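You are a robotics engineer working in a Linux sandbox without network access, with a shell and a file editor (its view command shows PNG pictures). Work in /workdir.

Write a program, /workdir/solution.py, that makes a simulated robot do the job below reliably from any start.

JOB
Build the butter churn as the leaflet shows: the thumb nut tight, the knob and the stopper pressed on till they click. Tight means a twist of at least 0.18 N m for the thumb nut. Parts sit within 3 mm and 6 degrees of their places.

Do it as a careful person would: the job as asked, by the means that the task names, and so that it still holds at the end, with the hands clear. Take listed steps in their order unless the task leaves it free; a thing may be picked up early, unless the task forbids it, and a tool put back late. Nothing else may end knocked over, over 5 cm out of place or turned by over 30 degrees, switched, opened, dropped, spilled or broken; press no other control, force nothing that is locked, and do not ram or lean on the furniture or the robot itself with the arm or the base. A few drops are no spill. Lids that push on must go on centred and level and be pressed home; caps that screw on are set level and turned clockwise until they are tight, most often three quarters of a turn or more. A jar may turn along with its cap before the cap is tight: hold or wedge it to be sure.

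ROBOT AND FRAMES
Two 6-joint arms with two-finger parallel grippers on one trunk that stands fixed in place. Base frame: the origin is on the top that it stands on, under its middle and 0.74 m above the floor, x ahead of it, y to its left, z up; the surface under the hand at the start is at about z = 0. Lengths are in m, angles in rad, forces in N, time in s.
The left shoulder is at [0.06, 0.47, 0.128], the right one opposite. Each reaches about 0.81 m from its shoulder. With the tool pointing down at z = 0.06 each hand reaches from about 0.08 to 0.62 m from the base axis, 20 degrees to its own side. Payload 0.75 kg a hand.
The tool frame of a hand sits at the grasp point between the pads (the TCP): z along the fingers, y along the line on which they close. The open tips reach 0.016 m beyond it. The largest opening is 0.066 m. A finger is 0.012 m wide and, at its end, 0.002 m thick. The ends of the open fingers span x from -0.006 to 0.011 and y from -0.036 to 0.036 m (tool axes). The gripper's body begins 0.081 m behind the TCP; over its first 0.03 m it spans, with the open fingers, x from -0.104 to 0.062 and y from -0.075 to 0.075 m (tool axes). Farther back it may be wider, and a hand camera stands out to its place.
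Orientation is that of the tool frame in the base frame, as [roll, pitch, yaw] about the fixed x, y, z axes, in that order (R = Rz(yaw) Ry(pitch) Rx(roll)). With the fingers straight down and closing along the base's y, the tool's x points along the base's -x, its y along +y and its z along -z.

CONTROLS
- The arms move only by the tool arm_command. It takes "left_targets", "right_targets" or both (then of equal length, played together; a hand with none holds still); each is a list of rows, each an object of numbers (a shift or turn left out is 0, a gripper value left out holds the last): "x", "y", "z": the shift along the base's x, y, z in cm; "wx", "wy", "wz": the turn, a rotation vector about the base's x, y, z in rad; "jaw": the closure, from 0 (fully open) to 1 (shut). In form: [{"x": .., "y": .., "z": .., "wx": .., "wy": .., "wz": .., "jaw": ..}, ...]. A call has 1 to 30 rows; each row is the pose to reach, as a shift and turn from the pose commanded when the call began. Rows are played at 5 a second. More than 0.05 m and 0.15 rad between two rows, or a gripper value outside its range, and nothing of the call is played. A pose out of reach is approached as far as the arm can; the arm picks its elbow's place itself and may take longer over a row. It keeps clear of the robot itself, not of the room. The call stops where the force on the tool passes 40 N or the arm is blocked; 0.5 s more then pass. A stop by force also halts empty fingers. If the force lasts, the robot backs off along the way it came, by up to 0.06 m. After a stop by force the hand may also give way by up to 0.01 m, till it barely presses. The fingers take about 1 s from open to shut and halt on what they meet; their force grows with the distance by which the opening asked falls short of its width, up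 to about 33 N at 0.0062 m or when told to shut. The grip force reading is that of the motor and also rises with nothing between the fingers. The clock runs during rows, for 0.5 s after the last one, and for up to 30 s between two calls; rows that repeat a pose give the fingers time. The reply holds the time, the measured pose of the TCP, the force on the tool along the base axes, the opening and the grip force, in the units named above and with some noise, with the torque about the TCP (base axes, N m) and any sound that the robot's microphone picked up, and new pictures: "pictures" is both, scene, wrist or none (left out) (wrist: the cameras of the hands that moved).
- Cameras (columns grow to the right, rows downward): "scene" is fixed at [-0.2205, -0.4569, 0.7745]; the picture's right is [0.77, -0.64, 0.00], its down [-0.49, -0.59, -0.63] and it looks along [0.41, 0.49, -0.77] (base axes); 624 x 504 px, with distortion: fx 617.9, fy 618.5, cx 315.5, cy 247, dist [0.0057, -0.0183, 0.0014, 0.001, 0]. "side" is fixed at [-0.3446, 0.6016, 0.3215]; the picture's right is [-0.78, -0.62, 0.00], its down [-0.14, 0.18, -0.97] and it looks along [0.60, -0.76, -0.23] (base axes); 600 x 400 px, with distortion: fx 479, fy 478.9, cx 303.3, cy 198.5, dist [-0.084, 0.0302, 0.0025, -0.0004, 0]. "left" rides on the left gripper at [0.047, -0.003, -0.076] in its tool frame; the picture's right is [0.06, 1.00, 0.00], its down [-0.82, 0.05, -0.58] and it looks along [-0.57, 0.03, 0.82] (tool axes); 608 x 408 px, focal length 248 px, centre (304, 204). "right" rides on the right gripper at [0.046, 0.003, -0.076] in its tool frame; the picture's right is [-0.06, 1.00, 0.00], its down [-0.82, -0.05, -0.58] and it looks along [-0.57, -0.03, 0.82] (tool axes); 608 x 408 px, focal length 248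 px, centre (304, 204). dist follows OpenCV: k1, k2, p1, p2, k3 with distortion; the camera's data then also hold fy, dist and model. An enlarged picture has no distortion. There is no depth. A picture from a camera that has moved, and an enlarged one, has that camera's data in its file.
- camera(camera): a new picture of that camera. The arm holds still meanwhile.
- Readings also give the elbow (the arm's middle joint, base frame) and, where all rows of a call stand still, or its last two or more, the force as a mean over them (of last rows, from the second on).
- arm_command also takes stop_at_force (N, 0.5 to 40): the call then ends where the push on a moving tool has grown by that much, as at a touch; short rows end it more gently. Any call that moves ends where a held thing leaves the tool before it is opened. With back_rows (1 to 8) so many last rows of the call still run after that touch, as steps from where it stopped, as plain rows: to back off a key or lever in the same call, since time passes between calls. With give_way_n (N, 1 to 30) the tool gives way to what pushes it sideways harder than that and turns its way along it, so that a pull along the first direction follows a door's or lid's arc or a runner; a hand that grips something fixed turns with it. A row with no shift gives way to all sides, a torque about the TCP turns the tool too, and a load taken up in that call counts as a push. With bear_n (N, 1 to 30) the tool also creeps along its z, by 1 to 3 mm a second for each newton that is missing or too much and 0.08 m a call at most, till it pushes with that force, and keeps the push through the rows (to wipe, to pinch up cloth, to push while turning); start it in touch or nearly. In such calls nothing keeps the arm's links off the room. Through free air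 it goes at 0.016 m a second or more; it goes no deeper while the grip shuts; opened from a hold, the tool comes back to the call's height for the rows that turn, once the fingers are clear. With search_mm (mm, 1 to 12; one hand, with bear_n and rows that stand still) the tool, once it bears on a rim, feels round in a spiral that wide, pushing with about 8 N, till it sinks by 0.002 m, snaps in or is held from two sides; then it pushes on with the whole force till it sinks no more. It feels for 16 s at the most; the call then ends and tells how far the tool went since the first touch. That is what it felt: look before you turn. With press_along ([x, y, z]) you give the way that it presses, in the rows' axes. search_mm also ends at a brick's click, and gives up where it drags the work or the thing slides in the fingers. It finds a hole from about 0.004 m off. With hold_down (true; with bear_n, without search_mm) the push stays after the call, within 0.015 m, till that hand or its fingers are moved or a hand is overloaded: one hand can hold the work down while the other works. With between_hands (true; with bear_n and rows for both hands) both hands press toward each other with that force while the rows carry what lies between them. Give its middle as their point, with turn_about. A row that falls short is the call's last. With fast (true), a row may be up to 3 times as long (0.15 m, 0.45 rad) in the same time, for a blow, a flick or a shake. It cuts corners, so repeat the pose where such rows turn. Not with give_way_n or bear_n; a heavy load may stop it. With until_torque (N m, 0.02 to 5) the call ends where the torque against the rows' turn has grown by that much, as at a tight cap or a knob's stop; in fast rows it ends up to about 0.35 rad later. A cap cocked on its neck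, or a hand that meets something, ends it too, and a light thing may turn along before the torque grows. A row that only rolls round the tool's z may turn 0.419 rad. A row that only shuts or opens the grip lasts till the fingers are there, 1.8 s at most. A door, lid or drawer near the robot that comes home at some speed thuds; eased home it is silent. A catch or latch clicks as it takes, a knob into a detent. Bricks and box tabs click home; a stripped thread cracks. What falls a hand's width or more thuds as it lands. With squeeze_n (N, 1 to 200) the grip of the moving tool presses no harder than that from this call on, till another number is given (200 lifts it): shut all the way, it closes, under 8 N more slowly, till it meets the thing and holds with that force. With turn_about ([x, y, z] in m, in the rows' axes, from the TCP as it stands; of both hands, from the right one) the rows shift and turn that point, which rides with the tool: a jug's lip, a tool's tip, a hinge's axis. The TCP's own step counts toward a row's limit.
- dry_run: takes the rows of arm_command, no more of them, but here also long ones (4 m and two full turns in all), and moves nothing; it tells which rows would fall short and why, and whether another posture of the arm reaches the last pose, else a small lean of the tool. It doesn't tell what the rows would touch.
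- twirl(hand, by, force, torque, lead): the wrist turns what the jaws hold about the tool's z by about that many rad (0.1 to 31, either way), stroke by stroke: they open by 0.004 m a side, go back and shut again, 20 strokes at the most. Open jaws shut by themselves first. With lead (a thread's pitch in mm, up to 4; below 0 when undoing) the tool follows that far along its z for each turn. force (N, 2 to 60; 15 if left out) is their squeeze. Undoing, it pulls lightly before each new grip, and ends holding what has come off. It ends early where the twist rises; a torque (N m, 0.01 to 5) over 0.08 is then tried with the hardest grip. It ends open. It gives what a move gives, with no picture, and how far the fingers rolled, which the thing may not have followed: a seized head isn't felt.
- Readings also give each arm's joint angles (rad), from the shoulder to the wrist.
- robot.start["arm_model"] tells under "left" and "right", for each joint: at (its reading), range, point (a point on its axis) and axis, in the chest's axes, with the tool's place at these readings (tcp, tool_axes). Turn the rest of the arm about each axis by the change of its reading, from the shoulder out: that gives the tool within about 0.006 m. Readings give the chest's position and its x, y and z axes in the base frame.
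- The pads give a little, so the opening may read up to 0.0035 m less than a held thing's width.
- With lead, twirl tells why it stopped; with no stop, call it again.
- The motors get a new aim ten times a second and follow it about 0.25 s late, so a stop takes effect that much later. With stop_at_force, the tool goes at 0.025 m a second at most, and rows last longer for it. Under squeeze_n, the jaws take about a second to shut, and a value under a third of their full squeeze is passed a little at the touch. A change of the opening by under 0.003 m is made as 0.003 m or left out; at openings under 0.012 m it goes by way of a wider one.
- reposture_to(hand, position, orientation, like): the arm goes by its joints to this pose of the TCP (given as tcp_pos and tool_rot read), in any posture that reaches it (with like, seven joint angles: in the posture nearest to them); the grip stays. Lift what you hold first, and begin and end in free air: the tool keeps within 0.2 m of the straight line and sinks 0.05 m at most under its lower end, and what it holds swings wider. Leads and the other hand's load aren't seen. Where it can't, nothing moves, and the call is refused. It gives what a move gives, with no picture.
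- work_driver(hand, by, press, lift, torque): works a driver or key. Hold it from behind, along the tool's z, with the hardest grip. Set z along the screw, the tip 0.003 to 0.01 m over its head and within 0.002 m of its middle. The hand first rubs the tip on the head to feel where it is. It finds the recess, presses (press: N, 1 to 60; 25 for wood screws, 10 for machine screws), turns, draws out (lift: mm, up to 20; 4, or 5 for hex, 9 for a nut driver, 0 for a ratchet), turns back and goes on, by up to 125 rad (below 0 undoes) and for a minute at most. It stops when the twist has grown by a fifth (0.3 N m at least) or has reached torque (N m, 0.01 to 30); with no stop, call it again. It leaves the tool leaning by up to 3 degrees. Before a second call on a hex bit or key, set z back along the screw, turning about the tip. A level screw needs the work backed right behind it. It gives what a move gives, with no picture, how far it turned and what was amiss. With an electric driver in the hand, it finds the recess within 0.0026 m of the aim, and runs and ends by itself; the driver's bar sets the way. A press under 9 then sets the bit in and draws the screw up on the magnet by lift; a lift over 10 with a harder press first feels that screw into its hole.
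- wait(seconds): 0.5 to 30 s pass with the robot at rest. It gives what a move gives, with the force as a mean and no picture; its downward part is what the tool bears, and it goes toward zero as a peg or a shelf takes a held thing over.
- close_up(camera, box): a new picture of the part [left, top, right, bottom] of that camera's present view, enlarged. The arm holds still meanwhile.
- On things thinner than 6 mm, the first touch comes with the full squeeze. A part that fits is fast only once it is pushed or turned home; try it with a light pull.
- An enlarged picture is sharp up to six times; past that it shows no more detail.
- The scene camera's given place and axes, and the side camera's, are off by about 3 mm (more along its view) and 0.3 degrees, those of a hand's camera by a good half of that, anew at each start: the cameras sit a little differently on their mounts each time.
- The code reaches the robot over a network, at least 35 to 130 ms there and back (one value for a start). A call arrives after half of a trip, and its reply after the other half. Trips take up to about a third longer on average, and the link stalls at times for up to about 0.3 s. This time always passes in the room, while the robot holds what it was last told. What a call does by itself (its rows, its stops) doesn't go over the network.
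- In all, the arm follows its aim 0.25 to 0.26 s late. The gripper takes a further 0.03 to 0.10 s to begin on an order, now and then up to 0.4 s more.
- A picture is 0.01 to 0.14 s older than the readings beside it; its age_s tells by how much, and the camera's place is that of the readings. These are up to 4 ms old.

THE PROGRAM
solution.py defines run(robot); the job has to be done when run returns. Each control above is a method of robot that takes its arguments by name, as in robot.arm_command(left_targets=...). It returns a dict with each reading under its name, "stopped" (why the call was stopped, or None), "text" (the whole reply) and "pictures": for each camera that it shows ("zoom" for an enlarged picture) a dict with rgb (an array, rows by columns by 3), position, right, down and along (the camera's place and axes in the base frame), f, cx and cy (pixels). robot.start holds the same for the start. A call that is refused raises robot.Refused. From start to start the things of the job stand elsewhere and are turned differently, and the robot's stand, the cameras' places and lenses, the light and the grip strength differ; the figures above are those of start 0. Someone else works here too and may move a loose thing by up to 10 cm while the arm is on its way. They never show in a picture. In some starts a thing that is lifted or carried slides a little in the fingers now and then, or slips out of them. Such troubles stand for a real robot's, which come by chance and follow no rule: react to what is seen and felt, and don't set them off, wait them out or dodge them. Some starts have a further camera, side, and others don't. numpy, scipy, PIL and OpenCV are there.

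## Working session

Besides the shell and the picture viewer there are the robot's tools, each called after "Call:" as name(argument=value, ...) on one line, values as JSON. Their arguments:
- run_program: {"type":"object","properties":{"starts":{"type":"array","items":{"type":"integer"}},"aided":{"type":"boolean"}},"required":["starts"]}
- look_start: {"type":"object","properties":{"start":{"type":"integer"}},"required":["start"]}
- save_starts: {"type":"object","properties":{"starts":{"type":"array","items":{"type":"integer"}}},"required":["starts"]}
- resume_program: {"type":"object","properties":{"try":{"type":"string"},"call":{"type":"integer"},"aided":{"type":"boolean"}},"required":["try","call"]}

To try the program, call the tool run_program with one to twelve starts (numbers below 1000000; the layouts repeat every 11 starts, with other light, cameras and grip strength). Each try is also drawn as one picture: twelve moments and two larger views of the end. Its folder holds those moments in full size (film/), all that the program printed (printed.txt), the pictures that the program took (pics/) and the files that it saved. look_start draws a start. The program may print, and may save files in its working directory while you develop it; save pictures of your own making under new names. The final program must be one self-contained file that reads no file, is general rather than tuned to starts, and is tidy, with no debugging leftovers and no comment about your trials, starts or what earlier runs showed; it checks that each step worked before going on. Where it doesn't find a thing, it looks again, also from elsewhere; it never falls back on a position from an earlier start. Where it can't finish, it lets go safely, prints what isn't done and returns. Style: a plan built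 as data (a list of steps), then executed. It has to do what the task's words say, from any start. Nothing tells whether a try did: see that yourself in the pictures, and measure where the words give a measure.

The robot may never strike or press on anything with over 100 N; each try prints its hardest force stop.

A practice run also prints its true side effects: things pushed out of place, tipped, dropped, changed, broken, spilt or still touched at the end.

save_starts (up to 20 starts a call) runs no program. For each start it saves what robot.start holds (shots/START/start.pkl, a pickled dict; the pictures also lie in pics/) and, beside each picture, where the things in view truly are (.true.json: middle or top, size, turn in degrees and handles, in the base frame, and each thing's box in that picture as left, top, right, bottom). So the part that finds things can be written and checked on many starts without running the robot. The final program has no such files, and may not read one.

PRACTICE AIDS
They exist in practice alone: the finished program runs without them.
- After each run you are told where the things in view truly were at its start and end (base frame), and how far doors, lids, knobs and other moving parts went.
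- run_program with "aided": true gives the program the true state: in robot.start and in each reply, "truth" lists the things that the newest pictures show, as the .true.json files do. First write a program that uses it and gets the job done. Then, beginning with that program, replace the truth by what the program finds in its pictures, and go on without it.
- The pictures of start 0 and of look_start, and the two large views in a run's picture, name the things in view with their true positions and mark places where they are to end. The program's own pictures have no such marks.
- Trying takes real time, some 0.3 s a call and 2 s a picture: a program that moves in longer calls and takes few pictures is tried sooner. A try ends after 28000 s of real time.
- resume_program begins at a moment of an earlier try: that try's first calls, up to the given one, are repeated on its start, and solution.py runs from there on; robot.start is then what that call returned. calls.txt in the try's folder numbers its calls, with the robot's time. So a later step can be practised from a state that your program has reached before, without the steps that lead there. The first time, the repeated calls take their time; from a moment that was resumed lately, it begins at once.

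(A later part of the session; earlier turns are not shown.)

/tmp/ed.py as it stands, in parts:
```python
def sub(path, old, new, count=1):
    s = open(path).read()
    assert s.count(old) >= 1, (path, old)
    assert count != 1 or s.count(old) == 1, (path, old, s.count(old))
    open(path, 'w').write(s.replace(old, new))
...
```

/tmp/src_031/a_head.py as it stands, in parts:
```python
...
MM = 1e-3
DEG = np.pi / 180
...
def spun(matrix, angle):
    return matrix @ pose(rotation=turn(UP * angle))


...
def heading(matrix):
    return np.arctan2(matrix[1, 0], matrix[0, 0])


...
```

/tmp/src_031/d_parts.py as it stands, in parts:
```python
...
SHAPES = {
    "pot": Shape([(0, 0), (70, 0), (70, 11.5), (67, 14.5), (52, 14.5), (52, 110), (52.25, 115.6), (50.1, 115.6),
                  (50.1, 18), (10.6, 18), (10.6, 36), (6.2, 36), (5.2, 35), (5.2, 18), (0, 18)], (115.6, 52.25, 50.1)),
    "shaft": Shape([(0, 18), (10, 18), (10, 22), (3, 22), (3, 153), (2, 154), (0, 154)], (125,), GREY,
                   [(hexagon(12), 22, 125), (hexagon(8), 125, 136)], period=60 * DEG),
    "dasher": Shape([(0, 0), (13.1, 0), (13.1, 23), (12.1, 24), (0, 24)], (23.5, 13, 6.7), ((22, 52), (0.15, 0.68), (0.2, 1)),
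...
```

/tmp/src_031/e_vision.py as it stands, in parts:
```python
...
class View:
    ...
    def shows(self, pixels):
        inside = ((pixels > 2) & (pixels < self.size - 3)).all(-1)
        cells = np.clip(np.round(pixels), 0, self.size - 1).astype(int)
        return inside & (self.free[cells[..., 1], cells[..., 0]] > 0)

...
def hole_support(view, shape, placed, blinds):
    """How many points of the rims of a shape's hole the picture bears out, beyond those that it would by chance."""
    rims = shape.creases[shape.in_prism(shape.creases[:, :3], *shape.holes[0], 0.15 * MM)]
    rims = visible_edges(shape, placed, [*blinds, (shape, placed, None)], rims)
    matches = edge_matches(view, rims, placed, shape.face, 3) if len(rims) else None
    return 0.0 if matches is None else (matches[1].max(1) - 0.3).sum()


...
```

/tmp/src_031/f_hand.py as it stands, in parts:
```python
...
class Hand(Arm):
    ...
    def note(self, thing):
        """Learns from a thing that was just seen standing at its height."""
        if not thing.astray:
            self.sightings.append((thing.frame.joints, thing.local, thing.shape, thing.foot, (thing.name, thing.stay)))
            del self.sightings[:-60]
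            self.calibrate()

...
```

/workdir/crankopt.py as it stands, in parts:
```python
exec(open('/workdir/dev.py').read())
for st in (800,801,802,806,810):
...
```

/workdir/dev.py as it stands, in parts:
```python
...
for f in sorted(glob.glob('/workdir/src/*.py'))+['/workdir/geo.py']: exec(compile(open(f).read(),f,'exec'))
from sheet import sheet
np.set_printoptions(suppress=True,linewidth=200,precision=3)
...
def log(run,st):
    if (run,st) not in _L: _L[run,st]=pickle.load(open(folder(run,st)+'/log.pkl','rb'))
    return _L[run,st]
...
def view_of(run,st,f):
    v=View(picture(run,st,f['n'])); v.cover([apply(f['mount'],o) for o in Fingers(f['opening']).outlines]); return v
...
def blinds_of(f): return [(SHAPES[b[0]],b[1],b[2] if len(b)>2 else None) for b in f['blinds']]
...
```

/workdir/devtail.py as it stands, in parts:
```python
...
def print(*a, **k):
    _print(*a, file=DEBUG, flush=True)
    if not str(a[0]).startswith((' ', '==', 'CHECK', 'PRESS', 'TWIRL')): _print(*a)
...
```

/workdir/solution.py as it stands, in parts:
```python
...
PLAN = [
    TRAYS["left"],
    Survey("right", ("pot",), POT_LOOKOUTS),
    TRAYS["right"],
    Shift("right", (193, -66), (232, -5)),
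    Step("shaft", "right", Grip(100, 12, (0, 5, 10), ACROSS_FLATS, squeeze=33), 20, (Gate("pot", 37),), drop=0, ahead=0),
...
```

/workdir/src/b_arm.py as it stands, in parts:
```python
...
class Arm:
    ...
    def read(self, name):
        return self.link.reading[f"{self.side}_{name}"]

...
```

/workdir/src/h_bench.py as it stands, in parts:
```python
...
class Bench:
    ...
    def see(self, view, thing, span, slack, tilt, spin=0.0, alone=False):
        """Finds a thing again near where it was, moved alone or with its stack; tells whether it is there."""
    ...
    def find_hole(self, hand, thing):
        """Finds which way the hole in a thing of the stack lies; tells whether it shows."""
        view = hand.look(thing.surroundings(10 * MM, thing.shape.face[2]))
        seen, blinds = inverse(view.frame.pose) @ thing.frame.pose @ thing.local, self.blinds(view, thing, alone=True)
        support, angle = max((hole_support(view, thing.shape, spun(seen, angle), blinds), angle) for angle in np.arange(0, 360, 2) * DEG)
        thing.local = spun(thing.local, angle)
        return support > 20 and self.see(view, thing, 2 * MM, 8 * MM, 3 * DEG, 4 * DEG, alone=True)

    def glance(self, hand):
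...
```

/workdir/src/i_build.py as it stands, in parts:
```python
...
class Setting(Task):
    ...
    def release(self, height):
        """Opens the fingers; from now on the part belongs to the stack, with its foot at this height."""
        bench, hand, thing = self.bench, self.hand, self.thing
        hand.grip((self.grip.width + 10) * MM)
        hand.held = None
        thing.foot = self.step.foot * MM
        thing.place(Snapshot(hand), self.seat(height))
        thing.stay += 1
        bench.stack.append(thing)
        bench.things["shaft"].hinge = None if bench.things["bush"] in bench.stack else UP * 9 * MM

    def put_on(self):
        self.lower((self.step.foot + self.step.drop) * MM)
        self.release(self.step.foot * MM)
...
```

Call:
run_program(starts=[1400,1401,1402,1403,1404,1405,1406,1407,1408,1409], aided=true)

```text
start 1400: the program ran to its end; ended at 546 s after 422 calls; force stops 0; side effects: none; picture: runs/036_start1400/film.png
truly, at the start (base frame, m): churn pot middle [0.17, -0.044, 0.058], turned -74.0 degrees; churn shaft middle [0.255, -0.327, 0.081], turned -95.0 degrees; wooden dasher middle [0.243, 0.233, 0.016], turned -91.0 degrees; blue spacer middle [0.265, -0.218, 0.011], turned -95.0 degrees; wooden dasher middle [0.229, 0.137, 0.016], turned -91.0 degrees; churn lid middle [0.106, 0.212, 0.018], turned -91.0 degrees; white bush middle [0.205, -0.268, 0.014], turned -95.0 degrees; red crank middle [0.079, -0.252, 0.016], turned -95.0 degrees; steel washer middle [0.133, -0.323, 0.016], turned -95.0 degrees; green stopper middle [0.139, 0.114, 0.016], turned -91.0 degrees; thumb nut middle [0.141, -0.257, 0.012], turned -95.0 degrees; black knob middle [0.151, -0.2, 0.021], turned -95.0 degrees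; napkin middle [0.315, 0.443, 0.02], its own corners [[0.324, 0.457, 0.001], [0.218, 0.387, 0.003], [0.215, 0.483, 0.008], [0.319, 0.418, 0.054]], 19% lying open; shaft tray middle [0.17, -0.264, 0.011], turned -95.0 degrees; churn leaflet middle [0.481, -0.033, 0.133], turned -83.0 degrees; dasher tray middle [0.16, 0.186, 0.007], turned -91.0 degrees
truly, at the end (base frame, m): churn pot middle [0.206, -0.045, 0.058], turned -74.0 degrees; churn shaft middle [0.206, -0.045, 0.097], turned -118.0 degrees; wooden dasher middle [0.206, -0.045, 0.055], turned 0.0 degrees; blue spacer middle [0.206, -0.045, 0.074], turned -13.0 degrees; wooden dasher middle [0.206, -0.045, 0.093], turned -58.0 degrees; churn lid middle [0.205, -0.044, 0.122], turned 15.0 degrees; white bush middle [0.205, -0.045, 0.134], turned -94.0 degrees; red crank middle [0.269, -0.144, 0.017], turned -114.0 degrees; steel washer middle [0.132, -0.323, 0.016], turned -96.0 degrees; green stopper middle [0.239, -0.035, 0.126], turned -57.0 degrees; thumb nut middle [0.14, -0.256, 0.012], turned -96.0 degrees; black knob middle [0.151, -0.2, 0.021], turned -96.0 degrees; shaft tray middle [0.17, -0.264, 0.011], turned -96.0 degrees; dasher tray middle [0.16, 0.186, 0.007], turned -91.0 degrees; napkin middle [0.315, 0.443, 0.02], its own corners [[0.324, 0.457, 0.001], [0.218, 0.387, 0.003], [0.215, 0.483, 0.008], [0.319, 0.418, 0.054]], 19% lying open; churn leaflet middle [0.481, -0.033, 0.133], turned -83.0 degrees
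SLIDE right [164. -40. 116.] [39.  0.  0.]
DROP crank 420 from [221. -65. 237.] to ([0.269, -0.144, 0.017], 89)
SKIP crank
Not done: fitting the crank, fitting the washer, fitting the nut, fitting the knob, setting the shaft upright (crank).
end #422 t 545.6

start 1401: the program ran to its end; ended at 306 s after 450 calls; force stops 0; side effects: none; picture: runs/036_start1401/film.png
truly, at the start (base frame, m): churn pot middle [0.196, -0.047, 0.058], turned -100.0 degrees; churn shaft middle [0.256, -0.321, 0.081], turned -92.0 degrees; wooden dasher middle [0.257, 0.24, 0.016], turned -89.0 degrees; blue spacer middle [0.26, -0.211, 0.011], turned -92.0 degrees; wooden dasher middle [0.246, 0.144, 0.016], turned -89.0 degrees; churn lid middle [0.12, 0.215, 0.018], turned -89.0 degrees; white bush middle [0.203, -0.264, 0.014], turned -92.0 degrees; red crank middle [0.076, -0.255, 0.016], turned -92.0 degrees; steel washer middle [0.134, -0.323, 0.016], turned -92.0 degrees; green stopper middle [0.157, 0.119, 0.016], turned -89.0 degrees; thumb nut middle [0.138, -0.257, 0.012], turned -92.0 degrees; black knob middle [0.146, -0.2, 0.021], turned -92.0 degrees; churn leaflet middle [0.48, -0.058, 0.133], turned -88.0 degrees; dasher tray middle [0.176, 0.191, 0.007], turned -89.0 degrees; shaft tray middle [0.168, -0.263, 0.011], turned -92.0 degrees
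truly, at the end (base frame, m): churn pot middle [0.196, -0.048, 0.058], turned -100.0 degrees; churn shaft middle [0.196, -0.048, 0.097], turned -118.0 degrees; wooden dasher middle [0.196, -0.048, 0.055], turned 9.0 degrees; blue spacer middle [0.225, -0.037, 0.027], turned -135.0 degrees; wooden dasher middle [0.246, 0.144, 0.016], turned -89.0 degrees; churn lid middle [0.12, 0.215, 0.018], turned -89.0 degrees; white bush middle [0.203, -0.264, 0.014], turned -92.0 degrees; red crank middle [0.076, -0.255, 0.016], turned -92.0 degrees; steel washer middle [0.134, -0.324, 0.016], turned -92.0 degrees; green stopper middle [0.157, 0.119, 0.016], turned -89.0 degrees; thumb nut middle [0.138, -0.257, 0.012], turned -92.0 degrees; black knob middle [0.145, -0.2, 0.021], turned -92.0 degrees; shaft tray middle [0.168, -0.263, 0.011], turned -92.0 degrees; dasher tray middle [0.176, 0.191, 0.007], turned -89.0 degrees; napkin middle [0.315, 0.443, 0.02], its own corners [[0.324, 0.457, 0.001], [0.218, 0.387, 0.003], [0.215, 0.483, 0.008], [0.319, 0.418, 0.054]], 19% lying open; churn leaflet middle [0.48, -0.058, 0.133], turned -88.0 degrees
DROP spacer 162 from [220. -46. 218.] to ([0.225, -0.037, 0.027], 0)
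SETBACK spacer #162: let fall
SETBACK spacer #177: the spacer isn't seen on the churn
SETBACK spacer #190: the spacer isn't seen on the churn
MISSING ['spacer']
SETBACK spacer #318: the spacer isn't found
MISSING ['spacer']
SETBACK spacer #446: the spacer isn't found
Not done: fitting the spacer, fitting the upper dasher, fitting the lid, fitting the bush, fitting the stopper, fitting the crank, fitting the washer, fitting the nut, fitting the knob, setting the shaft upright (the spacer isn't found).
end #450 t 306.3

start 1402: the program ran to its end; ended at 559 s after 509 calls; force stops 0; side effects: none; picture: runs/036_start1402/film.png
truly, at the start (base frame, m): churn pot middle [0.202, -0.045, 0.058], turned -81.0 degrees; churn shaft middle [0.275, -0.311, 0.081], turned -92.0 degrees; wooden dasher middle [0.255, 0.23, 0.016], turned -90.0 degrees; blue spacer middle [0.28, -0.201, 0.011], turned -92.0 degrees; wooden dasher middle [0.243, 0.134, 0.016], turned -90.0 degrees; churn lid middle [0.118, 0.207, 0.018], turned -90.0 degrees; white bush middle [0.223, -0.254, 0.014], turned -92.0 degrees; red crank middle [0.096, -0.245, 0.016], turned -92.0 degrees; steel washer middle [0.153, -0.314, 0.016], turned -92.0 degrees; green stopper middle [0.153, 0.11, 0.016], turned -90.0 degrees; thumb nut middle [0.158, -0.247, 0.012], turned -92.0 degrees; black knob middle [0.165, -0.19, 0.021], turned -92.0 degrees; churn leaflet middle [0.453, -0.022, 0.133], turned -93.0 degrees; dasher tray middle [0.173, 0.182, 0.007], turned -90.0 degrees; shaft tray middle [0.188, -0.253, 0.011], turned -92.0 degrees
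truly, at the end (base frame, m): churn pot middle [0.202, -0.045, 0.058], turned -81.0 degrees; churn shaft middle [0.202, -0.045, 0.097], turned -56.0 degrees; wooden dasher middle [0.202, -0.045, 0.055], turned -56.0 degrees; wooden dasher middle [0.202, -0.045, 0.093], turned 7.0 degrees; churn lid middle [0.203, -0.046, 0.122], turned -58.0 degrees; white bush middle [0.202, -0.046, 0.134], turned -57.0 degrees; red crank middle [0.095, -0.245, 0.016], turned -92.0 degrees; steel washer middle [0.153, -0.314, 0.016], turned -92.0 degrees; green stopper middle [0.155, 0.109, 0.016], turned -92.0 degrees; thumb nut middle [0.157, -0.247, 0.012], turned -92.0 degrees; black knob middle [0.165, -0.19, 0.021], turned -92.0 degrees; shaft tray middle [0.187, -0.253, 0.011], turned -92.0 degrees; dasher tray middle [0.173, 0.182, 0.007], turned -90.0 degrees; napkin middle [0.315, 0.443, 0.02], its own corners [[0.324, 0.457, 0.001], [0.218, 0.387, 0.003], [0.215, 0.483, 0.008], [0.319, 0.418, 0.054]], 19% lying open; churn leaflet middle [0.453, -0.022, 0.133], turned -93.0 degrees
DROP upper dasher 175 from [247. 140. 115.] to ([0.239, 0.13, 0.016], 0)
SETBACK upper dasher #175: let fall
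DROP lid 254 from [179. 125. 165.] to ([0.149, 0.155, 0.032], 17)
SETBACK lid #254: let fall
MISSING ['stopper']
SETBACK stopper #442: no pose of the left hand suits the stopper
SETBACK stopper #445: no pose of the left hand suits the stopper
SETBACK stopper #469: no pose of the left hand suits the stopper
SETBACK stopper #473: no pose of the left hand suits the stopper
SETBACK stopper #499: no pose of the left hand suits the stopper
Not done: fitting the stopper, fitting the crank, fitting the washer, fitting the nut, fitting the knob, setting the shaft upright (no pose of the left hand suits the stopper).
end #509 t 559.3

start 1403: the program ran to its end; ended at 1200 s after 812 calls; force stops 0; side effects: none; picture: runs/036_start1403/film.png
truly, at the start (base frame, m): churn pot middle [0.195, -0.045, 0.058], turned -70.0 degrees; churn shaft middle [0.26, -0.314, 0.081], turned -89.0 degrees; wooden dasher middle [0.242, 0.242, 0.016], turned -89.0 degrees; blue spacer middle [0.257, -0.204, 0.011], turned -89.0 degrees; wooden dasher middle [0.232, 0.145, 0.016], turned -89.0 degrees; churn lid middle [0.106, 0.216, 0.018], turned -89.0 degrees; white bush middle [0.204, -0.261, 0.014], turned -89.0 degrees; red crank middle [0.077, -0.26, 0.016], turned -89.0 degrees; steel washer middle [0.138, -0.324, 0.016], turned -89.0 degrees; green stopper middle [0.142, 0.12, 0.016], turned -89.0 degrees; thumb nut middle [0.139, -0.257, 0.012], turned -89.0 degrees; black knob middle [0.142, -0.2, 0.021], turned -89.0 degrees; churn leaflet middle [0.464, -0.069, 0.133], turned -99.0 degrees; dasher tray middle [0.161, 0.192, 0.007], turned -89.0 degrees; shaft tray middle [0.169, -0.262, 0.011], turned -89.0 degrees
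truly, at the end (base frame, m): churn pot middle [0.194, -0.043, 0.058], turned -71.0 degrees; churn shaft middle [0.194, -0.043, 0.097], turned -162.0 degrees; wooden dasher middle [0.194, -0.043, 0.055], turned -102.0 degrees; blue spacer middle [0.194, -0.043, 0.074], turned -70.0 degrees; wooden dasher middle [0.194, -0.043, 0.093], turned -102.0 degrees; churn lid middle [0.194, -0.042, 0.122], turned 31.0 degrees; white bush middle [0.194, -0.042, 0.134], turned -102.0 degrees; red crank middle [0.214, -0.059, 0.157], turned -40.0 degrees; steel washer middle [0.194, -0.042, 0.158], turned -130.0 degrees; green stopper middle [0.181, 0.059, 0.012], turned 117.0 degrees; thumb nut middle [0.195, -0.043, 0.167], turned 93.0 degrees; black knob middle [0.237, -0.078, 0.172], turned -86.0 degrees; shaft tray middle [0.168, -0.262, 0.011], turned -89.0 degrees; dasher tray middle [0.161, 0.192, 0.007], turned -89.0 degrees; napkin middle [0.315, 0.443, 0.02], its own corners [[0.324, 0.457, 0.001], [0.218, 0.387, 0.003], [0.215, 0.483, 0.008], [0.319, 0.418, 0.054]], 19% lying open; churn leaflet middle [0.464, -0.069, 0.133], turned -99.0 degrees
DROP bush 315 from [ 225. -215.  102.] to ([0.21, -0.249, 0.014], 0)
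SETBACK bush #315: let fall
DROP stopper 397 from [210.  32. 173.] to ([0.181, 0.059, 0.012], 180)
SKIP stopper
DROP nut 504 from [ 132. -257.  142.] to ([0.141, -0.256, 0.012], 0)
SETBACK nut #504: let fall
end #812 t 1199.9

start 1404: the program ran to its end; ended at 595 s after 428 calls; force stops 0; side effects: none; picture: runs/036_start1404/film.png
truly, at the start (base frame, m): churn pot middle [0.202, -0.053, 0.058], turned -84.0 degrees; churn shaft middle [0.257, -0.328, 0.081], turned -93.0 degrees; wooden dasher middle [0.255, 0.23, 0.016], turned -90.0 degrees; blue spacer middle [0.262, -0.218, 0.011], turned -93.0 degrees; wooden dasher middle [0.243, 0.134, 0.016], turned -90.0 degrees; churn lid middle [0.118, 0.207, 0.018], turned -90.0 degrees; white bush middle [0.205, -0.27, 0.014], turned -93.0 degrees; red crank middle [0.078, -0.26, 0.016], turned -93.0 degrees; steel washer middle [0.135, -0.329, 0.016], turned -93.0 degrees; green stopper middle [0.153, 0.11, 0.016], turned -90.0 degrees; thumb nut middle [0.14, -0.262, 0.012], turned -93.0 degrees; black knob middle [0.148, -0.205, 0.021], turned -93.0 degrees; napkin middle [0.315, 0.443, 0.02], its own corners [[0.324, 0.457, 0.001], [0.218, 0.387, 0.003], [0.215, 0.483, 0.008], [0.319, 0.418, 0.054]], 19% lying open; shaft tray middle [0.17, -0.269, 0.011], turned -93.0 degrees; dasher tray middle [0.173, 0.182, 0.007], turned -90.0 degrees; churn leaflet middle [0.457, -0.077, 0.133], turned -90.0 degrees
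truly, at the end (base frame, m): churn pot middle [0.212, -0.057, 0.058], turned -79.0 degrees; churn shaft middle [0.212, -0.058, 0.097], turned -122.0 degrees; wooden dasher middle [0.212, -0.058, 0.055], turned -62.0 degrees; blue spacer middle [0.212, -0.058, 0.074], turned -27.0 degrees; wooden dasher middle [0.211, -0.058, 0.093], turned -2.0 degrees; churn lid middle [0.21, -0.058, 0.122], turned 31.0 degrees; white bush middle [0.211, -0.057, 0.134], turned -93.0 degrees; red crank middle [0.273, -0.131, 0.01], turned -159.0 degrees; steel washer middle [0.134, -0.329, 0.016], turned -93.0 degrees; green stopper middle [0.24, -0.04, 0.126], turned -46.0 degrees; thumb nut middle [0.14, -0.262, 0.012], turned -93.0 degrees; black knob middle [0.148, -0.206, 0.021], turned -93.0 degrees; shaft tray middle [0.169, -0.269, 0.011], turned -93.0 degrees; dasher tray middle [0.173, 0.182, 0.007], turned -90.0 degrees; napkin middle [0.315, 0.443, 0.02], its own corners [[0.324, 0.457, 0.001], [0.218, 0.387, 0.003], [0.215, 0.483, 0.008], [0.319, 0.418, 0.054]], 19% lying open; churn leaflet middle [0.457, -0.077, 0.133], turned -90.0 degrees
SLIDE right [187. -41. 116.] [16.  0.  0.]
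DROP crank 426 from [255. -84. 233.] to ([0.273, -0.131, 0.01], 90)
SKIP crank
Not done: fitting the crank, fitting the washer, fitting the nut, fitting the knob, setting the shaft upright (crank).
end #428 t 595.0

start 1405: the program ran to its end; ended at 470 s after 353 calls; force stops 0; side effects: none; picture: runs/036_start1405/film.png
truly, at the start (base frame, m): churn pot middle [0.17, -0.037, 0.058], turned -115.0 degrees; churn shaft middle [0.262, -0.311, 0.081], turned -92.0 degrees; wooden dasher middle [0.238, 0.238, 0.016], turned -90.0 degrees; blue spacer middle [0.265, -0.201, 0.011], turned -92.0 degrees; wooden dasher middle [0.226, 0.142, 0.016], turned -90.0 degrees; churn lid middle [0.101, 0.215, 0.018], turned -90.0 degrees; white bush middle [0.208, -0.255, 0.014], turned -92.0 degrees; red crank middle [0.082, -0.246, 0.016], turned -92.0 degrees; steel washer middle [0.139, -0.315, 0.016], turned -92.0 degrees; green stopper middle [0.136, 0.118, 0.016], turned -90.0 degrees; thumb nut middle [0.144, -0.248, 0.012], turned -92.0 degrees; black knob middle [0.15, -0.191, 0.021], turned -92.0 degrees; napkin middle [0.315, 0.443, 0.02], its own corners [[0.324, 0.457, 0.001], [0.218, 0.387, 0.003], [0.215, 0.483, 0.008], [0.319, 0.418, 0.054]], 19% lying open; shaft tray middle [0.173, -0.254, 0.011], turned -92.0 degrees; churn leaflet middle [0.451, -0.037, 0.133], turned -84.0 degrees
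truly, at the end (base frame, m): churn pot middle [0.203, -0.041, 0.058], turned -114.0 degrees; churn shaft middle [0.203, -0.041, 0.097], turned -61.0 degrees; wooden dasher middle [0.203, -0.04, 0.055], turned -61.0 degrees; blue spacer middle [0.204, -0.041, 0.074], turned -23.0 degrees; wooden dasher middle [0.203, -0.041, 0.093], turned -1.0 degrees; churn lid middle [0.202, -0.041, 0.122], turned 8.0 degrees; white bush middle [0.229, -0.125, 0.013], turned -1.0 degrees; red crank middle [0.082, -0.246, 0.016], turned -92.0 degrees; steel washer middle [0.139, -0.315, 0.016], turned -92.0 degrees; green stopper middle [0.136, 0.118, 0.016], turned -90.0 degrees; thumb nut middle [0.144, -0.248, 0.012], turned -92.0 degrees; black knob middle [0.15, -0.191, 0.021], turned -92.0 degrees; shaft tray middle [0.173, -0.254, 0.011], turned -92.0 degrees; dasher tray middle [0.156, 0.19, 0.007], turned -90.0 degrees; napkin middle [0.315, 0.443, 0.02], its own corners [[0.324, 0.457, 0.001], [0.218, 0.387, 0.003], [0.215, 0.483, 0.008], [0.319, 0.418, 0.054]], 19% lying open; churn leaflet middle [0.451, -0.037, 0.133], turned -84.0 degrees
SLIDE right [165. -34. 116.] [38.  0.  0.]
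DROP upper dasher 220 from [242.  82. 163.] to ([0.235, 0.105, 0.023], 12)
SETBACK upper dasher #220: let fall
DROP bush 351 from [ 254. -118.  171.] to ([0.229, -0.125, 0.013], 66)
SKIP bush
Not done: fitting the bush, fitting the stopper, fitting the crank, fitting the washer, fitting the nut, fitting the knob, setting the shaft upright (bush).
end #353 t 470.0

start 1406: the program ran to its end; ended at 521 s after 447 calls; force stops 0; side effects: none; picture: runs/036_start1406/film.png
truly, at the start (base frame, m): churn pot middle [0.198, -0.051, 0.058], turned -91.0 degrees; churn shaft middle [0.263, -0.306, 0.081], turned -88.0 degrees; wooden dasher middle [0.256, 0.233, 0.016], turned -92.0 degrees; blue spacer middle [0.26, -0.196, 0.011], turned -88.0 degrees; wooden dasher middle [0.24, 0.137, 0.016], turned -92.0 degrees; churn lid middle [0.118, 0.215, 0.018], turned -92.0 degrees; white bush middle [0.206, -0.252, 0.014], turned -88.0 degrees; red crank middle [0.079, -0.252, 0.016], turned -88.0 degrees; steel washer middle [0.141, -0.316, 0.016], turned -88.0 degrees; green stopper middle [0.149, 0.117, 0.016], turned -92.0 degrees; thumb nut middle [0.141, -0.249, 0.012], turned -88.0 degrees; black knob middle [0.145, -0.192, 0.021], turned -88.0 degrees; churn leaflet middle [0.484, -0.052, 0.133], turned -95.0 degrees; dasher tray middle [0.172, 0.188, 0.007], turned -92.0 degrees; shaft tray middle [0.171, -0.253, 0.011], turned -88.0 degrees
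truly, at the end (base frame, m): churn pot middle [0.198, -0.051, 0.058], turned -91.0 degrees; churn shaft middle [0.198, -0.051, 0.097], turned -58.0 degrees; wooden dasher middle [0.198, -0.051, 0.055], turned -58.0 degrees; blue spacer middle [0.197, -0.052, 0.074], turned -21.0 degrees; wooden dasher middle [0.198, -0.051, 0.093], turned -57.0 degrees; churn lid middle [0.196, -0.051, 0.122], turned 30.0 degrees; white bush middle [0.197, -0.051, 0.134], turned -87.0 degrees; red crank middle [0.212, -0.209, 0.014], turned 75.0 degrees; steel washer middle [0.141, -0.316, 0.016], turned -88.0 degrees; green stopper middle [0.343, -0.009, 0.012], turned 89.0 degrees; thumb nut middle [0.141, -0.249, 0.012], turned -88.0 degrees; black knob middle [0.145, -0.192, 0.021], turned -88.0 degrees; shaft tray middle [0.171, -0.253, 0.011], turned -88.0 degrees; dasher tray middle [0.172, 0.188, 0.007], turned -92.0 degrees; napkin middle [0.315, 0.443, 0.02], its own corners [[0.324, 0.457, 0.001], [0.218, 0.387, 0.003], [0.215, 0.483, 0.008], [0.319, 0.418, 0.054]], 19% lying open; churn leaflet middle [0.484, -0.052, 0.133], turned -95.0 degrees
DROP lid 235 from [160. 126. 139.] to ([0.145, 0.17, 0.03], 15)
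SETBACK lid #235: let fall
MISSING ['stopper']
DROP stopper 418 from [240.   0. 201.] to ([0.343, -0.009, 0.012], 90)
SKIP stopper
DROP crank 445 from [230. -81. 233.] to ([0.212, -0.209, 0.014], 90)
SKIP crank
Not done: fitting the crank, fitting the washer, fitting the nut, fitting the knob, setting the shaft upright (crank).
end #447 t 520.6

start 1407: the program ran to its end; ended at 376 s after 305 calls; force stops 0; side effects: none; picture: runs/036_start1407/film.png
truly, at the start (base frame, m): churn pot middle [0.185, -0.053, 0.058], turned -92.0 degrees; churn shaft middle [0.272, -0.304, 0.081], turned -89.0 degrees; wooden dasher middle [0.248, 0.23, 0.016], turned -91.0 degrees; blue spacer middle [0.27, -0.194, 0.011], turned -89.0 degrees; wooden dasher middle [0.234, 0.134, 0.016], turned -91.0 degrees; churn lid middle [0.11, 0.21, 0.018], turned -91.0 degrees; white bush middle [0.216, -0.25, 0.014], turned -89.0 degrees; red crank middle [0.089, -0.248, 0.016], turned -89.0 degrees; steel washer middle [0.151, -0.313, 0.016], turned -89.0 degrees; green stopper middle [0.143, 0.112, 0.016], turned -91.0 degrees; thumb nut middle [0.151, -0.246, 0.012], turned -89.0 degrees; black knob middle [0.155, -0.189, 0.021], turned -89.0 degrees; napkin middle [0.315, 0.443, 0.02], its own corners [[0.324, 0.457, 0.001], [0.218, 0.387, 0.003], [0.215, 0.483, 0.008], [0.319, 0.418, 0.054]], 19% lying open; shaft tray middle [0.181, -0.25, 0.011], turned -89.0 degrees; churn leaflet middle [0.453, -0.044, 0.133], turned -94.0 degrees
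truly, at the end (base frame, m): churn pot middle [0.195, -0.053, 0.058], turned -91.0 degrees; churn shaft middle [0.195, -0.053, 0.097], turned -61.0 degrees; wooden dasher middle [0.196, -0.053, 0.055], turned -61.0 degrees; wooden dasher middle [0.196, -0.054, 0.093], turned -61.0 degrees; churn lid middle [0.195, -0.054, 0.122], turned -2.0 degrees; white bush middle [0.243, -0.202, 0.014], turned 89.0 degrees; red crank middle [0.089, -0.248, 0.016], turned -89.0 degrees; steel washer middle [0.15, -0.313, 0.016], turned -89.0 degrees; green stopper middle [0.217, 0.096, 0.016], turned 166.0 degrees; thumb nut middle [0.151, -0.246, 0.012], turned -89.0 degrees; black knob middle [0.155, -0.189, 0.021], turned -89.0 degrees; shaft tray middle [0.181, -0.25, 0.011], turned -89.0 degrees; dasher tray middle [0.165, 0.184, 0.007], turned -91.0 degrees; napkin middle [0.315, 0.443, 0.02], its own corners [[0.324, 0.457, 0.001], [0.218, 0.387, 0.003], [0.215, 0.483, 0.008], [0.319, 0.418, 0.054]], 19% lying open; churn leaflet middle [0.453, -0.044, 0.133], turned -94.0 degrees; spice box middle [0.306, 0.397, -0.165], turned -90.0 degrees
SLIDE right [189. -56. 116.] [14.  0.  0.]
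DROP lid 227 from [146. 143. 125.] to ([0.125, 0.175, 0.025], 9)
SETBACK lid #227: let fall
DROP bush 303 from [ 246. -167.  134.] to ([0.243, -0.202, 0.014], 180)
SKIP bush
Not done: fitting the bush, fitting the stopper, fitting the crank, fitting the washer, fitting the nut, fitting the knob, setting the shaft upright (bush).
end #305 t 376.3

start 1408: the program ran to its end; ended at 712 s after 547 calls; force stops 0; side effects: none; picture: runs/036_start1408/film.png
truly, at the start (base frame, m): churn pot middle [0.19, -0.031, 0.058], turned -92.0 degrees; churn shaft middle [0.261, -0.317, 0.081], turned -91.0 degrees; wooden dasher middle [0.243, 0.229, 0.016], turned -92.0 degrees; blue spacer middle [0.263, -0.207, 0.011], turned -91.0 degrees; wooden dasher middle [0.227, 0.133, 0.016], turned -92.0 degrees; churn lid middle [0.105, 0.211, 0.018], turned -92.0 degrees; white bush middle [0.207, -0.261, 0.014], turned -91.0 degrees; red crank middle [0.08, -0.255, 0.016], turned -91.0 degrees; steel washer middle [0.139, -0.322, 0.016], turned -91.0 degrees; green stopper middle [0.136, 0.113, 0.016], turned -92.0 degrees; thumb nut middle [0.142, -0.255, 0.012], turned -91.0 degrees; black knob middle [0.148, -0.198, 0.021], turned -91.0 degrees; churn leaflet middle [0.449, -0.028, 0.133], turned -96.0 degrees; dasher tray middle [0.159, 0.184, 0.007], turned -92.0 degrees; shaft tray middle [0.172, -0.261, 0.011], turned -91.0 degrees
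truly, at the end (base frame, m): churn pot middle [0.204, -0.026, 0.058], turned -97.0 degrees; churn shaft middle [0.204, -0.026, 0.097], turned -118.0 degrees; wooden dasher middle [0.204, -0.025, 0.055], turned -58.0 degrees; blue spacer middle [0.204, -0.025, 0.074], turned -24.0 degrees; wooden dasher middle [0.204, -0.026, 0.093], turned -58.0 degrees; churn lid middle [0.204, -0.025, 0.122], turned 5.0 degrees; white bush middle [0.205, -0.025, 0.134], turned -46.0 degrees; red crank middle [0.114, -0.102, 0.012], turned 98.0 degrees; steel washer middle [0.139, -0.322, 0.016], turned -91.0 degrees; green stopper middle [0.239, -0.022, 0.126], turned -77.0 degrees; thumb nut middle [0.142, -0.255, 0.012], turned -91.0 degrees; black knob middle [0.148, -0.198, 0.021], turned -91.0 degrees; shaft tray middle [0.172, -0.261, 0.011], turned -91.0 degrees; dasher tray middle [0.159, 0.184, 0.007], turned -92.0 degrees; napkin middle [0.315, 0.443, 0.02], its own corners [[0.324, 0.457, 0.001], [0.218, 0.387, 0.003], [0.215, 0.483, 0.008], [0.319, 0.418, 0.054]], 19% lying open; churn leaflet middle [0.449, -0.028, 0.133], turned -96.0 degrees
SLIDE right [184. -30. 116.] [19.  0.  0.]
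DROP lid 257 from [140. 153. 125.] to ([0.121, 0.177, 0.018], 0)
SETBACK lid #257: let fall
DROP bush 344 from [ 242. -197.  106.] to ([0.225, -0.225, 0.014], 0)
SETBACK bush #344: let fall
DROP crank 510 from [ 162. -101.  173.] to ([0.114, -0.102, 0.012], 0)
SETBACK crank #510: let fall
SETBACK crank #520: no pose of the right hand suits the crank
SETBACK crank #523: no pose of the right hand suits the crank
SETBACK crank #533: no pose of the right hand suits the crank
SETBACK crank #543: no pose of the right hand suits the crank
Not done: fitting the crank, fitting the washer, fitting the nut, fitting the knob, setting the shaft upright (no pose of the right hand suits the crank).
end #547 t 711.5

start 1409: the program ran to its end; ended at 651 s after 492 calls; force stops 0; side effects: none; picture: runs/036_start1409/film.png
truly, at the start (base frame, m): churn pot middle [0.19, -0.036, 0.058], turned -80.0 degrees; churn shaft middle [0.26, -0.311, 0.081], turned -88.0 degrees; wooden dasher middle [0.249, 0.24, 0.016], turned -86.0 degrees; blue spacer middle [0.257, -0.201, 0.011], turned -88.0 degrees; wooden dasher middle [0.243, 0.143, 0.016], turned -86.0 degrees; churn lid middle [0.114, 0.208, 0.018], turned -86.0 degrees; white bush middle [0.204, -0.258, 0.014], turned -88.0 degrees; red crank middle [0.077, -0.257, 0.016], turned -88.0 degrees; steel washer middle [0.139, -0.322, 0.016], turned -88.0 degrees; green stopper middle [0.155, 0.113, 0.016], turned -86.0 degrees; thumb nut middle [0.139, -0.255, 0.012], turned -88.0 degrees; black knob middle [0.142, -0.198, 0.021], turned -88.0 degrees; churn leaflet middle [0.474, -0.049, 0.133], turned -86.0 degrees; dasher tray middle [0.17, 0.186, 0.007], turned -86.0 degrees; shaft tray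 middle [0.169, -0.259, 0.011], turned -88.0 degrees
truly, at the end (base frame, m): churn pot middle [0.206, -0.037, 0.058], turned -80.0 degrees; churn shaft middle [0.206, -0.037, 0.097], turned -60.0 degrees; wooden dasher middle [0.206, -0.038, 0.055], turned -61.0 degrees; blue spacer middle [0.206, -0.037, 0.074], turned -19.0 degrees; wooden dasher middle [0.206, -0.037, 0.093], turned -60.0 degrees; churn lid middle [0.205, -0.038, 0.122], turned 30.0 degrees; white bush middle [0.206, -0.037, 0.134], turned -84.0 degrees; red crank middle [0.374, -0.159, 0.01], turned 97.0 degrees; steel washer middle [0.139, -0.322, 0.016], turned -88.0 degrees; green stopper middle [0.236, -0.02, 0.126], turned -71.0 degrees; thumb nut middle [0.139, -0.255, 0.012], turned -88.0 degrees; black knob middle [0.142, -0.197, 0.021], turned -88.0 degrees; shaft tray middle [0.169, -0.259, 0.011], turned -88.0 degrees; dasher tray middle [0.17, 0.186, 0.007], turned -86.0 degrees; napkin middle [0.315, 0.443, 0.02], its own corners [[0.324, 0.457, 0.001], [0.218, 0.387, 0.003], [0.215, 0.483, 0.008], [0.319, 0.418, 0.054]], 19% lying open; churn leaflet middle [0.474, -0.049, 0.133], turned -86.0 degrees
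SLIDE right [183. -35. 116.] [20.  0.  0.]
DROP upper dasher 209 from [238.  39. 191.] to ([0.243, 0.054, 0.021], 14)
SETBACK upper dasher #209: let fall
SETBACK upper dasher #224: the upper dasher isn't seen on the churn
SETBACK upper dasher #237: the upper dasher isn't seen on the churn
DROP crank 490 from [239. -66. 223.] to ([0.374, -0.159, 0.01], 90)
SKIP crank
Not done: fitting the crank, fitting the washer, fitting the nut, fitting the knob, setting the shaft upright (crank).
end #492 t 650.6
```

```bash
cd /workdir; for s in 1402 1406 1407 1408; do echo "## $s"; grep -E "^==|SETBACK|DROP|stance" runs/036_start$s/debug.txt | grep -A6 "== lid" | head -7 | cut -c1-120; done; grep -A22 "DROP lid" runs/036_start1402/debug.txt | cut -c1-130; grep -B2 -A8 MISSING runs/036_start1402/debug.txt | cut -c1-130
```

```text
## 1402
== lid #232 t 300.3 offsets [-0.   0.6 -0.4 -1.7 -3.  -0.1]
DROP lid 254 from [179. 125. 165.] to ([0.149, 0.155, 0.032], 17)
SETBACK lid #254: let fall
== lid #256 t 326.8 offsets [-0.   0.5 -0.4 -1.7 -3.1  0. ]
== survey left #257
   stance [80. 20.  0.] place yaw 73
== bush #371 t 405.8 offsets [-0.   0.2  0.  -0.8 -2.6  4.1]
## 1406
== lid #203 t 265.6 offsets [-0.   0.3 -0.3  0.8  1.1 -2. ]
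DROP lid 235 from [160. 126. 139.] to ([0.145, 0.17, 0.03], 15)
SETBACK lid #235: let fall
== lid #237 t 316.9 offsets [-0.   0.2 -0.2  0.8  1.1 -1.9]
== survey left #238
   stance [20. 20.  0.] place yaw 51
== bush #350 t 405.3 offsets [-0.   0.1  0.   3.7 -3.6 -0.4]
## 1407
== lid #203 t 249.4 offsets [-0.   0.3 -0.2  0.9  1.1  1.9]
DROP lid 227 from [146. 143. 125.] to ([0.125, 0.175, 0.025], 9)
SETBACK lid #227: let fall
== lid #229 t 281.7 offsets [-0.   0.3 -0.4  0.9  1.2  1.9]
== survey left #230
   stance [80. 20.  0.] place yaw 65
== bush #280 t 350.2 offsets [ 0.   0.2  0.1 -0.5 -0.7  4.9]
## 1408
== lid #230 t 312.8 offsets [ 0.   0.3 -0.2 -2.3  0.2 -5.4]
DROP lid 257 from [140. 153. 125.] to ([0.121, 0.177, 0.018], 0)
SETBACK lid #257: let fall
== lid #259 t 347.8 offsets [ 0.   0.2 -0.2 -2.2  0.3 -5.3]
== survey left #260
   stance [80. 20.  0.] place yaw 73
== bush #321 t 441.9 offsets [-0.  -0.1 -0.1 -0.   0.8 -0.1]
DROP lid 254 from [179. 125. 165.] to ([0.149, 0.155, 0.032], 17)
SETBACK lid #254: let fall
== lid #256 t 326.8 offsets [-0.   0.5 -0.4 -1.7 -3.1  0. ]
== survey left #257
     #261 lid s4 0.63/480 d [ 0.3 -1.  -0.7] err [14  0 -2] tilt 17/14.1 yaw 46
     #261 lid s8 0.75/485 d [ 0.3 -0.4 -0.4] err [14  1 -1] tilt 17/17.1 yaw 46
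     #261 lid s8 0.23/564 NO d [-2.  -0.5 -1.9] err [12  1 -3] tilt 17/11.3 yaw 21
     #261 lid s8 0.26/528 NO d [ 0.4 -2.3 -0.8] err [14 -1 -2] tilt 17/2.4 yaw 45
     #261 lid s8 0.50/519 d [ 0.5 -0.6 -0.3] err [14  0 -1] tilt 17/14.6 yaw 48
     #261 lid s8 0.75/484 d [ 0.3 -0.4 -0.4] err [14  1 -1] tilt 17/17.2 yaw 48
     #261 lid s8 0.75/487 d [ 0.3 -0.4 -0.4] err [14  1 -1] tilt 17/17.2 yaw 45
     #261 lid s8 0.44/510 d [-1.9 -1.3  0.5] err [12  0  0] tilt 17/17.8 yaw 36
     #261 lid s4 0.76/486 d [-0. -0. -0.] err [14  1 -1] tilt 17/17.2 yaw 38
MISSING ['stopper']
     #335 lid s20 0.65/550 d [-0.  -2.  -0.3] err [14 -1 -2] tilt 17/17.2 yaw 49
     #335 lid s2 0.66/551 d [-0.  0.  0.] err [14 -1 -2] tilt 17/17.2 yaw 49
    trim [-0.3 -1. ] -> [-0.3 -1. ] in 0
     #337 lid s5 0.63/534 d [-0.2 -0.3  0.4] err [14 -2 -1] tilt 17/17.2 yaw 50
   align tol 2.5 miss [-0.9 -1.1] above -0.2 rot [-0.5  0.7  1.2]
    trim [-0.1  0.4] -> [-0.1  0.4] in 0
     #339 lid s5 0.61/518 d [-0.6 -0.7  0.1] err [13 -1 -1] tilt 17/17.2 yaw 50
   align tol 1.2 miss [-1.1 -0.1] above -0.1 rot [ 0.1 -0.1 -0.2]
     #342 held lid s2 0.62/485 d [-0.1 -0.4 -0.6] err [14 -1 -1] tilt 17/16.7 yaw 52
     #261 lid s8 0.44/510 d [-1.9 -1.3  0.5] err [12  0  0] tilt 17/17.8 yaw 36
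     #261 lid s4 0.76/486 d [-0. -0. -0.] err [14  1 -1] tilt 17/17.2 yaw 38
MISSING ['stopper']
     #335 lid s20 0.65/550 d [-0.  -2.  -0.3] err [14 -1 -2] tilt 17/17.2 yaw 49
     #335 lid s2 0.66/551 d [-0.  0.  0.] err [14 -1 -2] tilt 17/17.2 yaw 49
    trim [-0.3 -1. ] -> [-0.3 -1. ] in 0
     #337 lid s5 0.63/534 d [-0.2 -0.3  0.4] err [14 -2 -1] tilt 17/17.2 yaw 50
   align tol 2.5 miss [-0.9 -1.1] above -0.2 rot [-0.5  0.7  1.2]
    trim [-0.1  0.4] -> [-0.1  0.4] in 0
     #339 lid s5 0.61/518 d [-0.6 -0.7  0.1] err [13 -1 -1] tilt 17/17.2 yaw 50
   align tol 1.2 miss [-1.1 -0.1] above -0.1 rot [ 0.1 -0.1 -0.2]
```

```bash
cd /workdir && sed -n '/^def hole_support/,/^def /p' src/e_vision.py; grep -n "hole" src/c_shapes.py src/d_parts.py; cat > /tmp/t_hole.py <<'EOF'
import os; os.chdir('/tmp')
exec(open('/workdir/dev.py').read().replace("from sheet import sheet",""))
for run,st,n0 in ((36,1402,257),(36,1406,238),(36,1407,230),(36,1408,260),(30,1208,248),(30,1211,271),(35,1300,0),(35,1301,0),(35,1302,0)):
    L=log(run,st); fs=[f for f in L['fits'] if f['name']=='lid' and f['n']>n0 and f['score']>.4]; f=max([g for g in fs if g['n']==fs[0]['n']],key=lambda g:g['score'])
    v=view_of(run,st,f); sup,ang=max((hole_support(v,SHAPES['lid'],spun(f['pose'],a),blinds_of(f)),a) for a in np.arange(0,360,2)*DEG)
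    print(st,f['n'],'fit',round(heading(f['cam']@f['pose'])/DEG),'hole',round(heading(f['cam']@spun(f['pose'],ang))/DEG),'support',sup,'true',[t['yaw'] for t in f['truth']])
EOF
python3 /tmp/t_hole.py
```

```text
def hole_support(view, shape, placed, blinds):
    """How many points of the rims of a shape's hole the picture bears out, beyond those that it would by chance."""
    rims = shape.creases[shape.in_prism(shape.creases[:, :3], *shape.holes[0], 0.15 * MM)]
    rims = visible_edges(shape, placed, [*blinds, (shape, placed, None)], rims)
    matches = edge_matches(view, rims, placed, shape.face, 3) if len(rims) else None
    return 0.0 if matches is None else (matches[1].max(1) - 0.3).sum()


def colour_share(view, shape, placed):
src/c_shapes.py:27:    def __init__(self, outline, face, colour=None, prisms=(), holes=(), period=None):
src/c_shapes.py:30:        self.holes = [(np.array(p) * MM, low * MM, high * MM) for p, low, high in holes]
src/c_shapes.py:56:        for corners, low, high in self.prisms + self.holes:
src/c_shapes.py:93:        for hole in self.holes:
src/c_shapes.py:94:            inside &= ~self.in_prism(points, *hole, 0.15 * MM)
src/d_parts.py:19:                 holes=[(disc(9.2, 34.6), 0, 17)], period=360 * DEG),
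1402 261 fit -35 hole -74 support 36.33500456054084 true [-73.0]
1406 242 fit -79 hole -79 support 75.149094952303 true [-78.0]
1407 234 fit -84 hole -84 support 74.86967399237835 true [-83.0]
1408 264 fit -84 hole -84 support 71.9206218275462 true [-84.0]
1208 259 fit -101 hole -101 support 53.238406807041834 true [-100.0]
1211 282 fit -105 hole -105 support 62.32310929451547 true [-104.0]
1300 6 fit -93 hole -93 support 69.79723691659302 true [-95.0]
1301 6 fit -89 hole -89 support 73.56752902784733 true [-91.0]
1302 6 fit -89 hole -89 support 67.91785104819624 true [-89.0]
```

```bash
cd /workdir && cat > /tmp/e7.py <<'EOF'
exec(open('/tmp/ed.py').read())
sub(H, '''        """Finds which way the hole in a thing of the stack lies; tells whether it shows."""''', '''        """Finds which way the hole in a thing lies; tells whether it shows."""''')
sub(H, '''        thing.local = spun(thing.local, angle)
        return support > 20 and self.see(view, thing, 2 * MM, 8 * MM, 3 * DEG, 4 * DEG, alone=True)
''', '''        if support < 20:
            return False
        thing.local = spun(thing.local, angle)
        return self.see(view, thing, 2 * MM, 8 * MM, 3 * DEG, 4 * DEG, alone=True)
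''')
sub(H, '''            thing.stay += 1
            hand.note(thing)
        return best is not None
''', '''            thing.stay += 1
            hand.note(thing)
            if thing.shape.holes and thing not in self.stack:
                self.find_hole(hand, thing)
        return best is not None
''')
EOF
python3 /tmp/e7.py; cat src/d_parts.py | head -40; cat src/a_head.py | head -30
```

```text
def ring(bore, radius, height, outer=0.6, inner=0.5):
    return [(bore + inner, 0), (radius - outer, 0), (radius, outer), (radius, height - outer), (radius - outer, height),
            (bore + inner, height), (bore, height - inner), (bore, inner)]


GREY = ((0, 360), (0, 0.25), (0.15, 1))
SHAPES = {
    "pot": Shape([(0, 0), (70, 0), (70, 11.5), (67, 14.5), (52, 14.5), (52, 110), (52.25, 115.6), (50.1, 115.6),
                  (50.1, 18), (10.6, 18), (10.6, 36), (6.2, 36), (5.2, 35), (5.2, 18), (0, 18)], (115.6, 52.25, 50.1)),
    "shaft": Shape([(0, 18), (10, 18), (10, 22), (3, 22), (3, 153), (2, 154), (0, 154)], (125,), GREY,
                   [(hexagon(12), 22, 125), (hexagon(8), 125, 136)], period=60 * DEG),
    "dasher": Shape([(0, 0), (13.1, 0), (13.1, 23), (12.1, 24), (0, 24)], (23.5, 13, 6.7), ((22, 52), (0.15, 0.68), (0.2, 1)),
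                    [(bar(12, 37, 5.5, k * 60 * DEG), 0, 12.5) for k in range(6)], [(hexagon(12.8), 0, 24)], 60 * DEG),
    "spacer": Shape(ring(7.3, 12, 14), (14, 11.9, 7.4), ((190, 245), (0.28, 1), (0.08, 1))),
    "lid": Shape([(10.4, 0), (47, 0), (49, 2), (49, 9), (56, 9), (56, 15), (54, 17), (17, 17), (17, 26.8), (15.8, 28),
                  (11.4, 28), (10.4, 27)], (15, 56), ((8, 36), (0.3, 0.9), (0.12, 1)),
                 holes=[(disc(9.2, 34.6), 0, 17)], period=360 * DEG),
    "bush": Shape([(7.3, 0), (8.9, 0), (9.9, 1), (9.9, 12), (15, 12), (15, 19.4), (14.4, 20), (7.3, 20)], (20, 15, 7.3),
                  ((0, 360), (0, 0.25), (0.3, 1))),
    "stopper": Shape([(0, 0), (7, 0), (8.5, 1.5), (8.5, 10), (12, 10), (12, 22.5), (10.5, 24), (0, 24)], (22.5, 12),
                     ((100, 150), (0.33, 1), (0.08, 1))),
    "crank": Shape([(0, 0), (12, 0), (12, 11.4), (11.4, 12), (0, 12)], (12, 12, 4.5), ((-15, 14), (0.42, 1), (0.12, 1)),
                   [([(7, -7.4), (58.5, -7.4), (61.7, -6.1), (63, -2.9), (63, 2.9), (61.7, 6.1), (58.5, 7.4), (7, 7.4)], 2, 10),
                    (disc(3, 55), 10, 23.5)], [(hexagon(8.5, 0), 0, 12)], 360 * DEG),
    "washer": Shape(ring(3.5, 11, 3, 0.5), (2.7, 11, 3.7), GREY),
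    "nut": Shape([(3.3, 0), (7.6, 0), (7.6, 4), (14.4, 4), (14.4, 15), (3.3, 15)], (15, 14.4, 3.3),
                 ((32, 58), (0.5, 1), (0.15, 1))),
    "knob": Shape([(0, 0), (8.8, 0), (9.2, 6.5), (11.5, 20.8), (11.5, 28.5), (8.9, 34), (0, 34)], (27, 11.5),
                  ((0, 360), (0, 0.4), (0, 0.38))),
}


class Fingers:
    """The two fingers at an opening, in the tool's frame: their outline and its sharp stretches."""

    OUTLINE = np.array([(8.3, 0, 16), (-1.3, 0, 16), (-30, 7, -72), (0, 90, -80), (23, 60, -40), (23, 30, -40),
                        (16.5, 21, -26), (8.3, 1.8, 16)]) * MM
    LINES = np.array([[(8.3, 0, 15.9), (-1.3, 0, 15.9)], [(-1.3, 0, 16), (-22.8, 5.3, -50)],
import itertools
from contextlib import suppress
from dataclasses import dataclass, replace

import numpy as np
import cv2
from scipy.spatial.transform import Rotation

MM = 1e-3
DEG = np.pi / 180
UP = np.array([0.0, 0.0, 1.0])


# ---------------------------------------------------------------- rigid motions

def turn(vector):
    return Rotation.from_rotvec(vector).as_matrix()


def turn_vector(matrix):
    return Rotation.from_matrix(matrix).as_rotvec()


def pose(position=(0, 0, 0), rotation=None):
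    matrix = np.eye(4)
    matrix[:3, 3] = position
    if rotation is not None:
        matrix[:3, :3] = rotation
    return matrix
```

```bash
cd /workdir && cat > /tmp/e8.py <<'EOF'
exec(open('/tmp/ed.py').read())
sub(H, "            if thing.shape.holes and thing not in self.stack:", '''            if thing.name == "lid" and thing not in self.stack:''')
s=open('/workdir/src/a_head.py').read()
if not s.startswith('"""'):
    open('/workdir/src/a_head.py','w').write('''"""Builds the butter churn.

The parts are found by fitting their shapes to the edges in the hand cameras' pictures, and each is steered onto its
seat while it is seen together with what it goes on. PLAN lists the steps; execute carries them out.
"""

'''+s)
EOF
python3 /tmp/e8.py; ./mk.sh final; rm -rf /tmp/src_037; cp -r src /tmp/src_037; grep -n -i -E "print|open\(|truth|debug|trial|#.*(start|run|try)" solution.py; awk 'length>140' solution.py | wc -l; python3 -m pyflakes solution.py 2>&1 | head; python3 - <<'EOF'
import ast,re
src=open('/workdir/solution.py').read(); t=ast.parse(src)
names=[n.name for n in ast.walk(t) if isinstance(n,(ast.FunctionDef,ast.ClassDef))]
for n in ast.walk(t):
    if isinstance(n,ast.Name) and isinstance(n.ctx,ast.Store) and n.id.isupper(): names.append(n.id)
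print([n for n in set(names) if len(re.findall(r'\b'+n+r'\b',src))<2])
EOF
```

```text
2042 solution.py
1240:            trial = Thing(thing.name, thing.foot)
1241:            trial.place(Snapshot(hand), placed)
1242:            view = hand.look(trial.surroundings(8 * MM))
2034:            print(f"Not done: {', '.join(later.job for later in plan[index:] if later.job)} ({setback}).")
3
python3.13: No module named pyflakes
['run']
```

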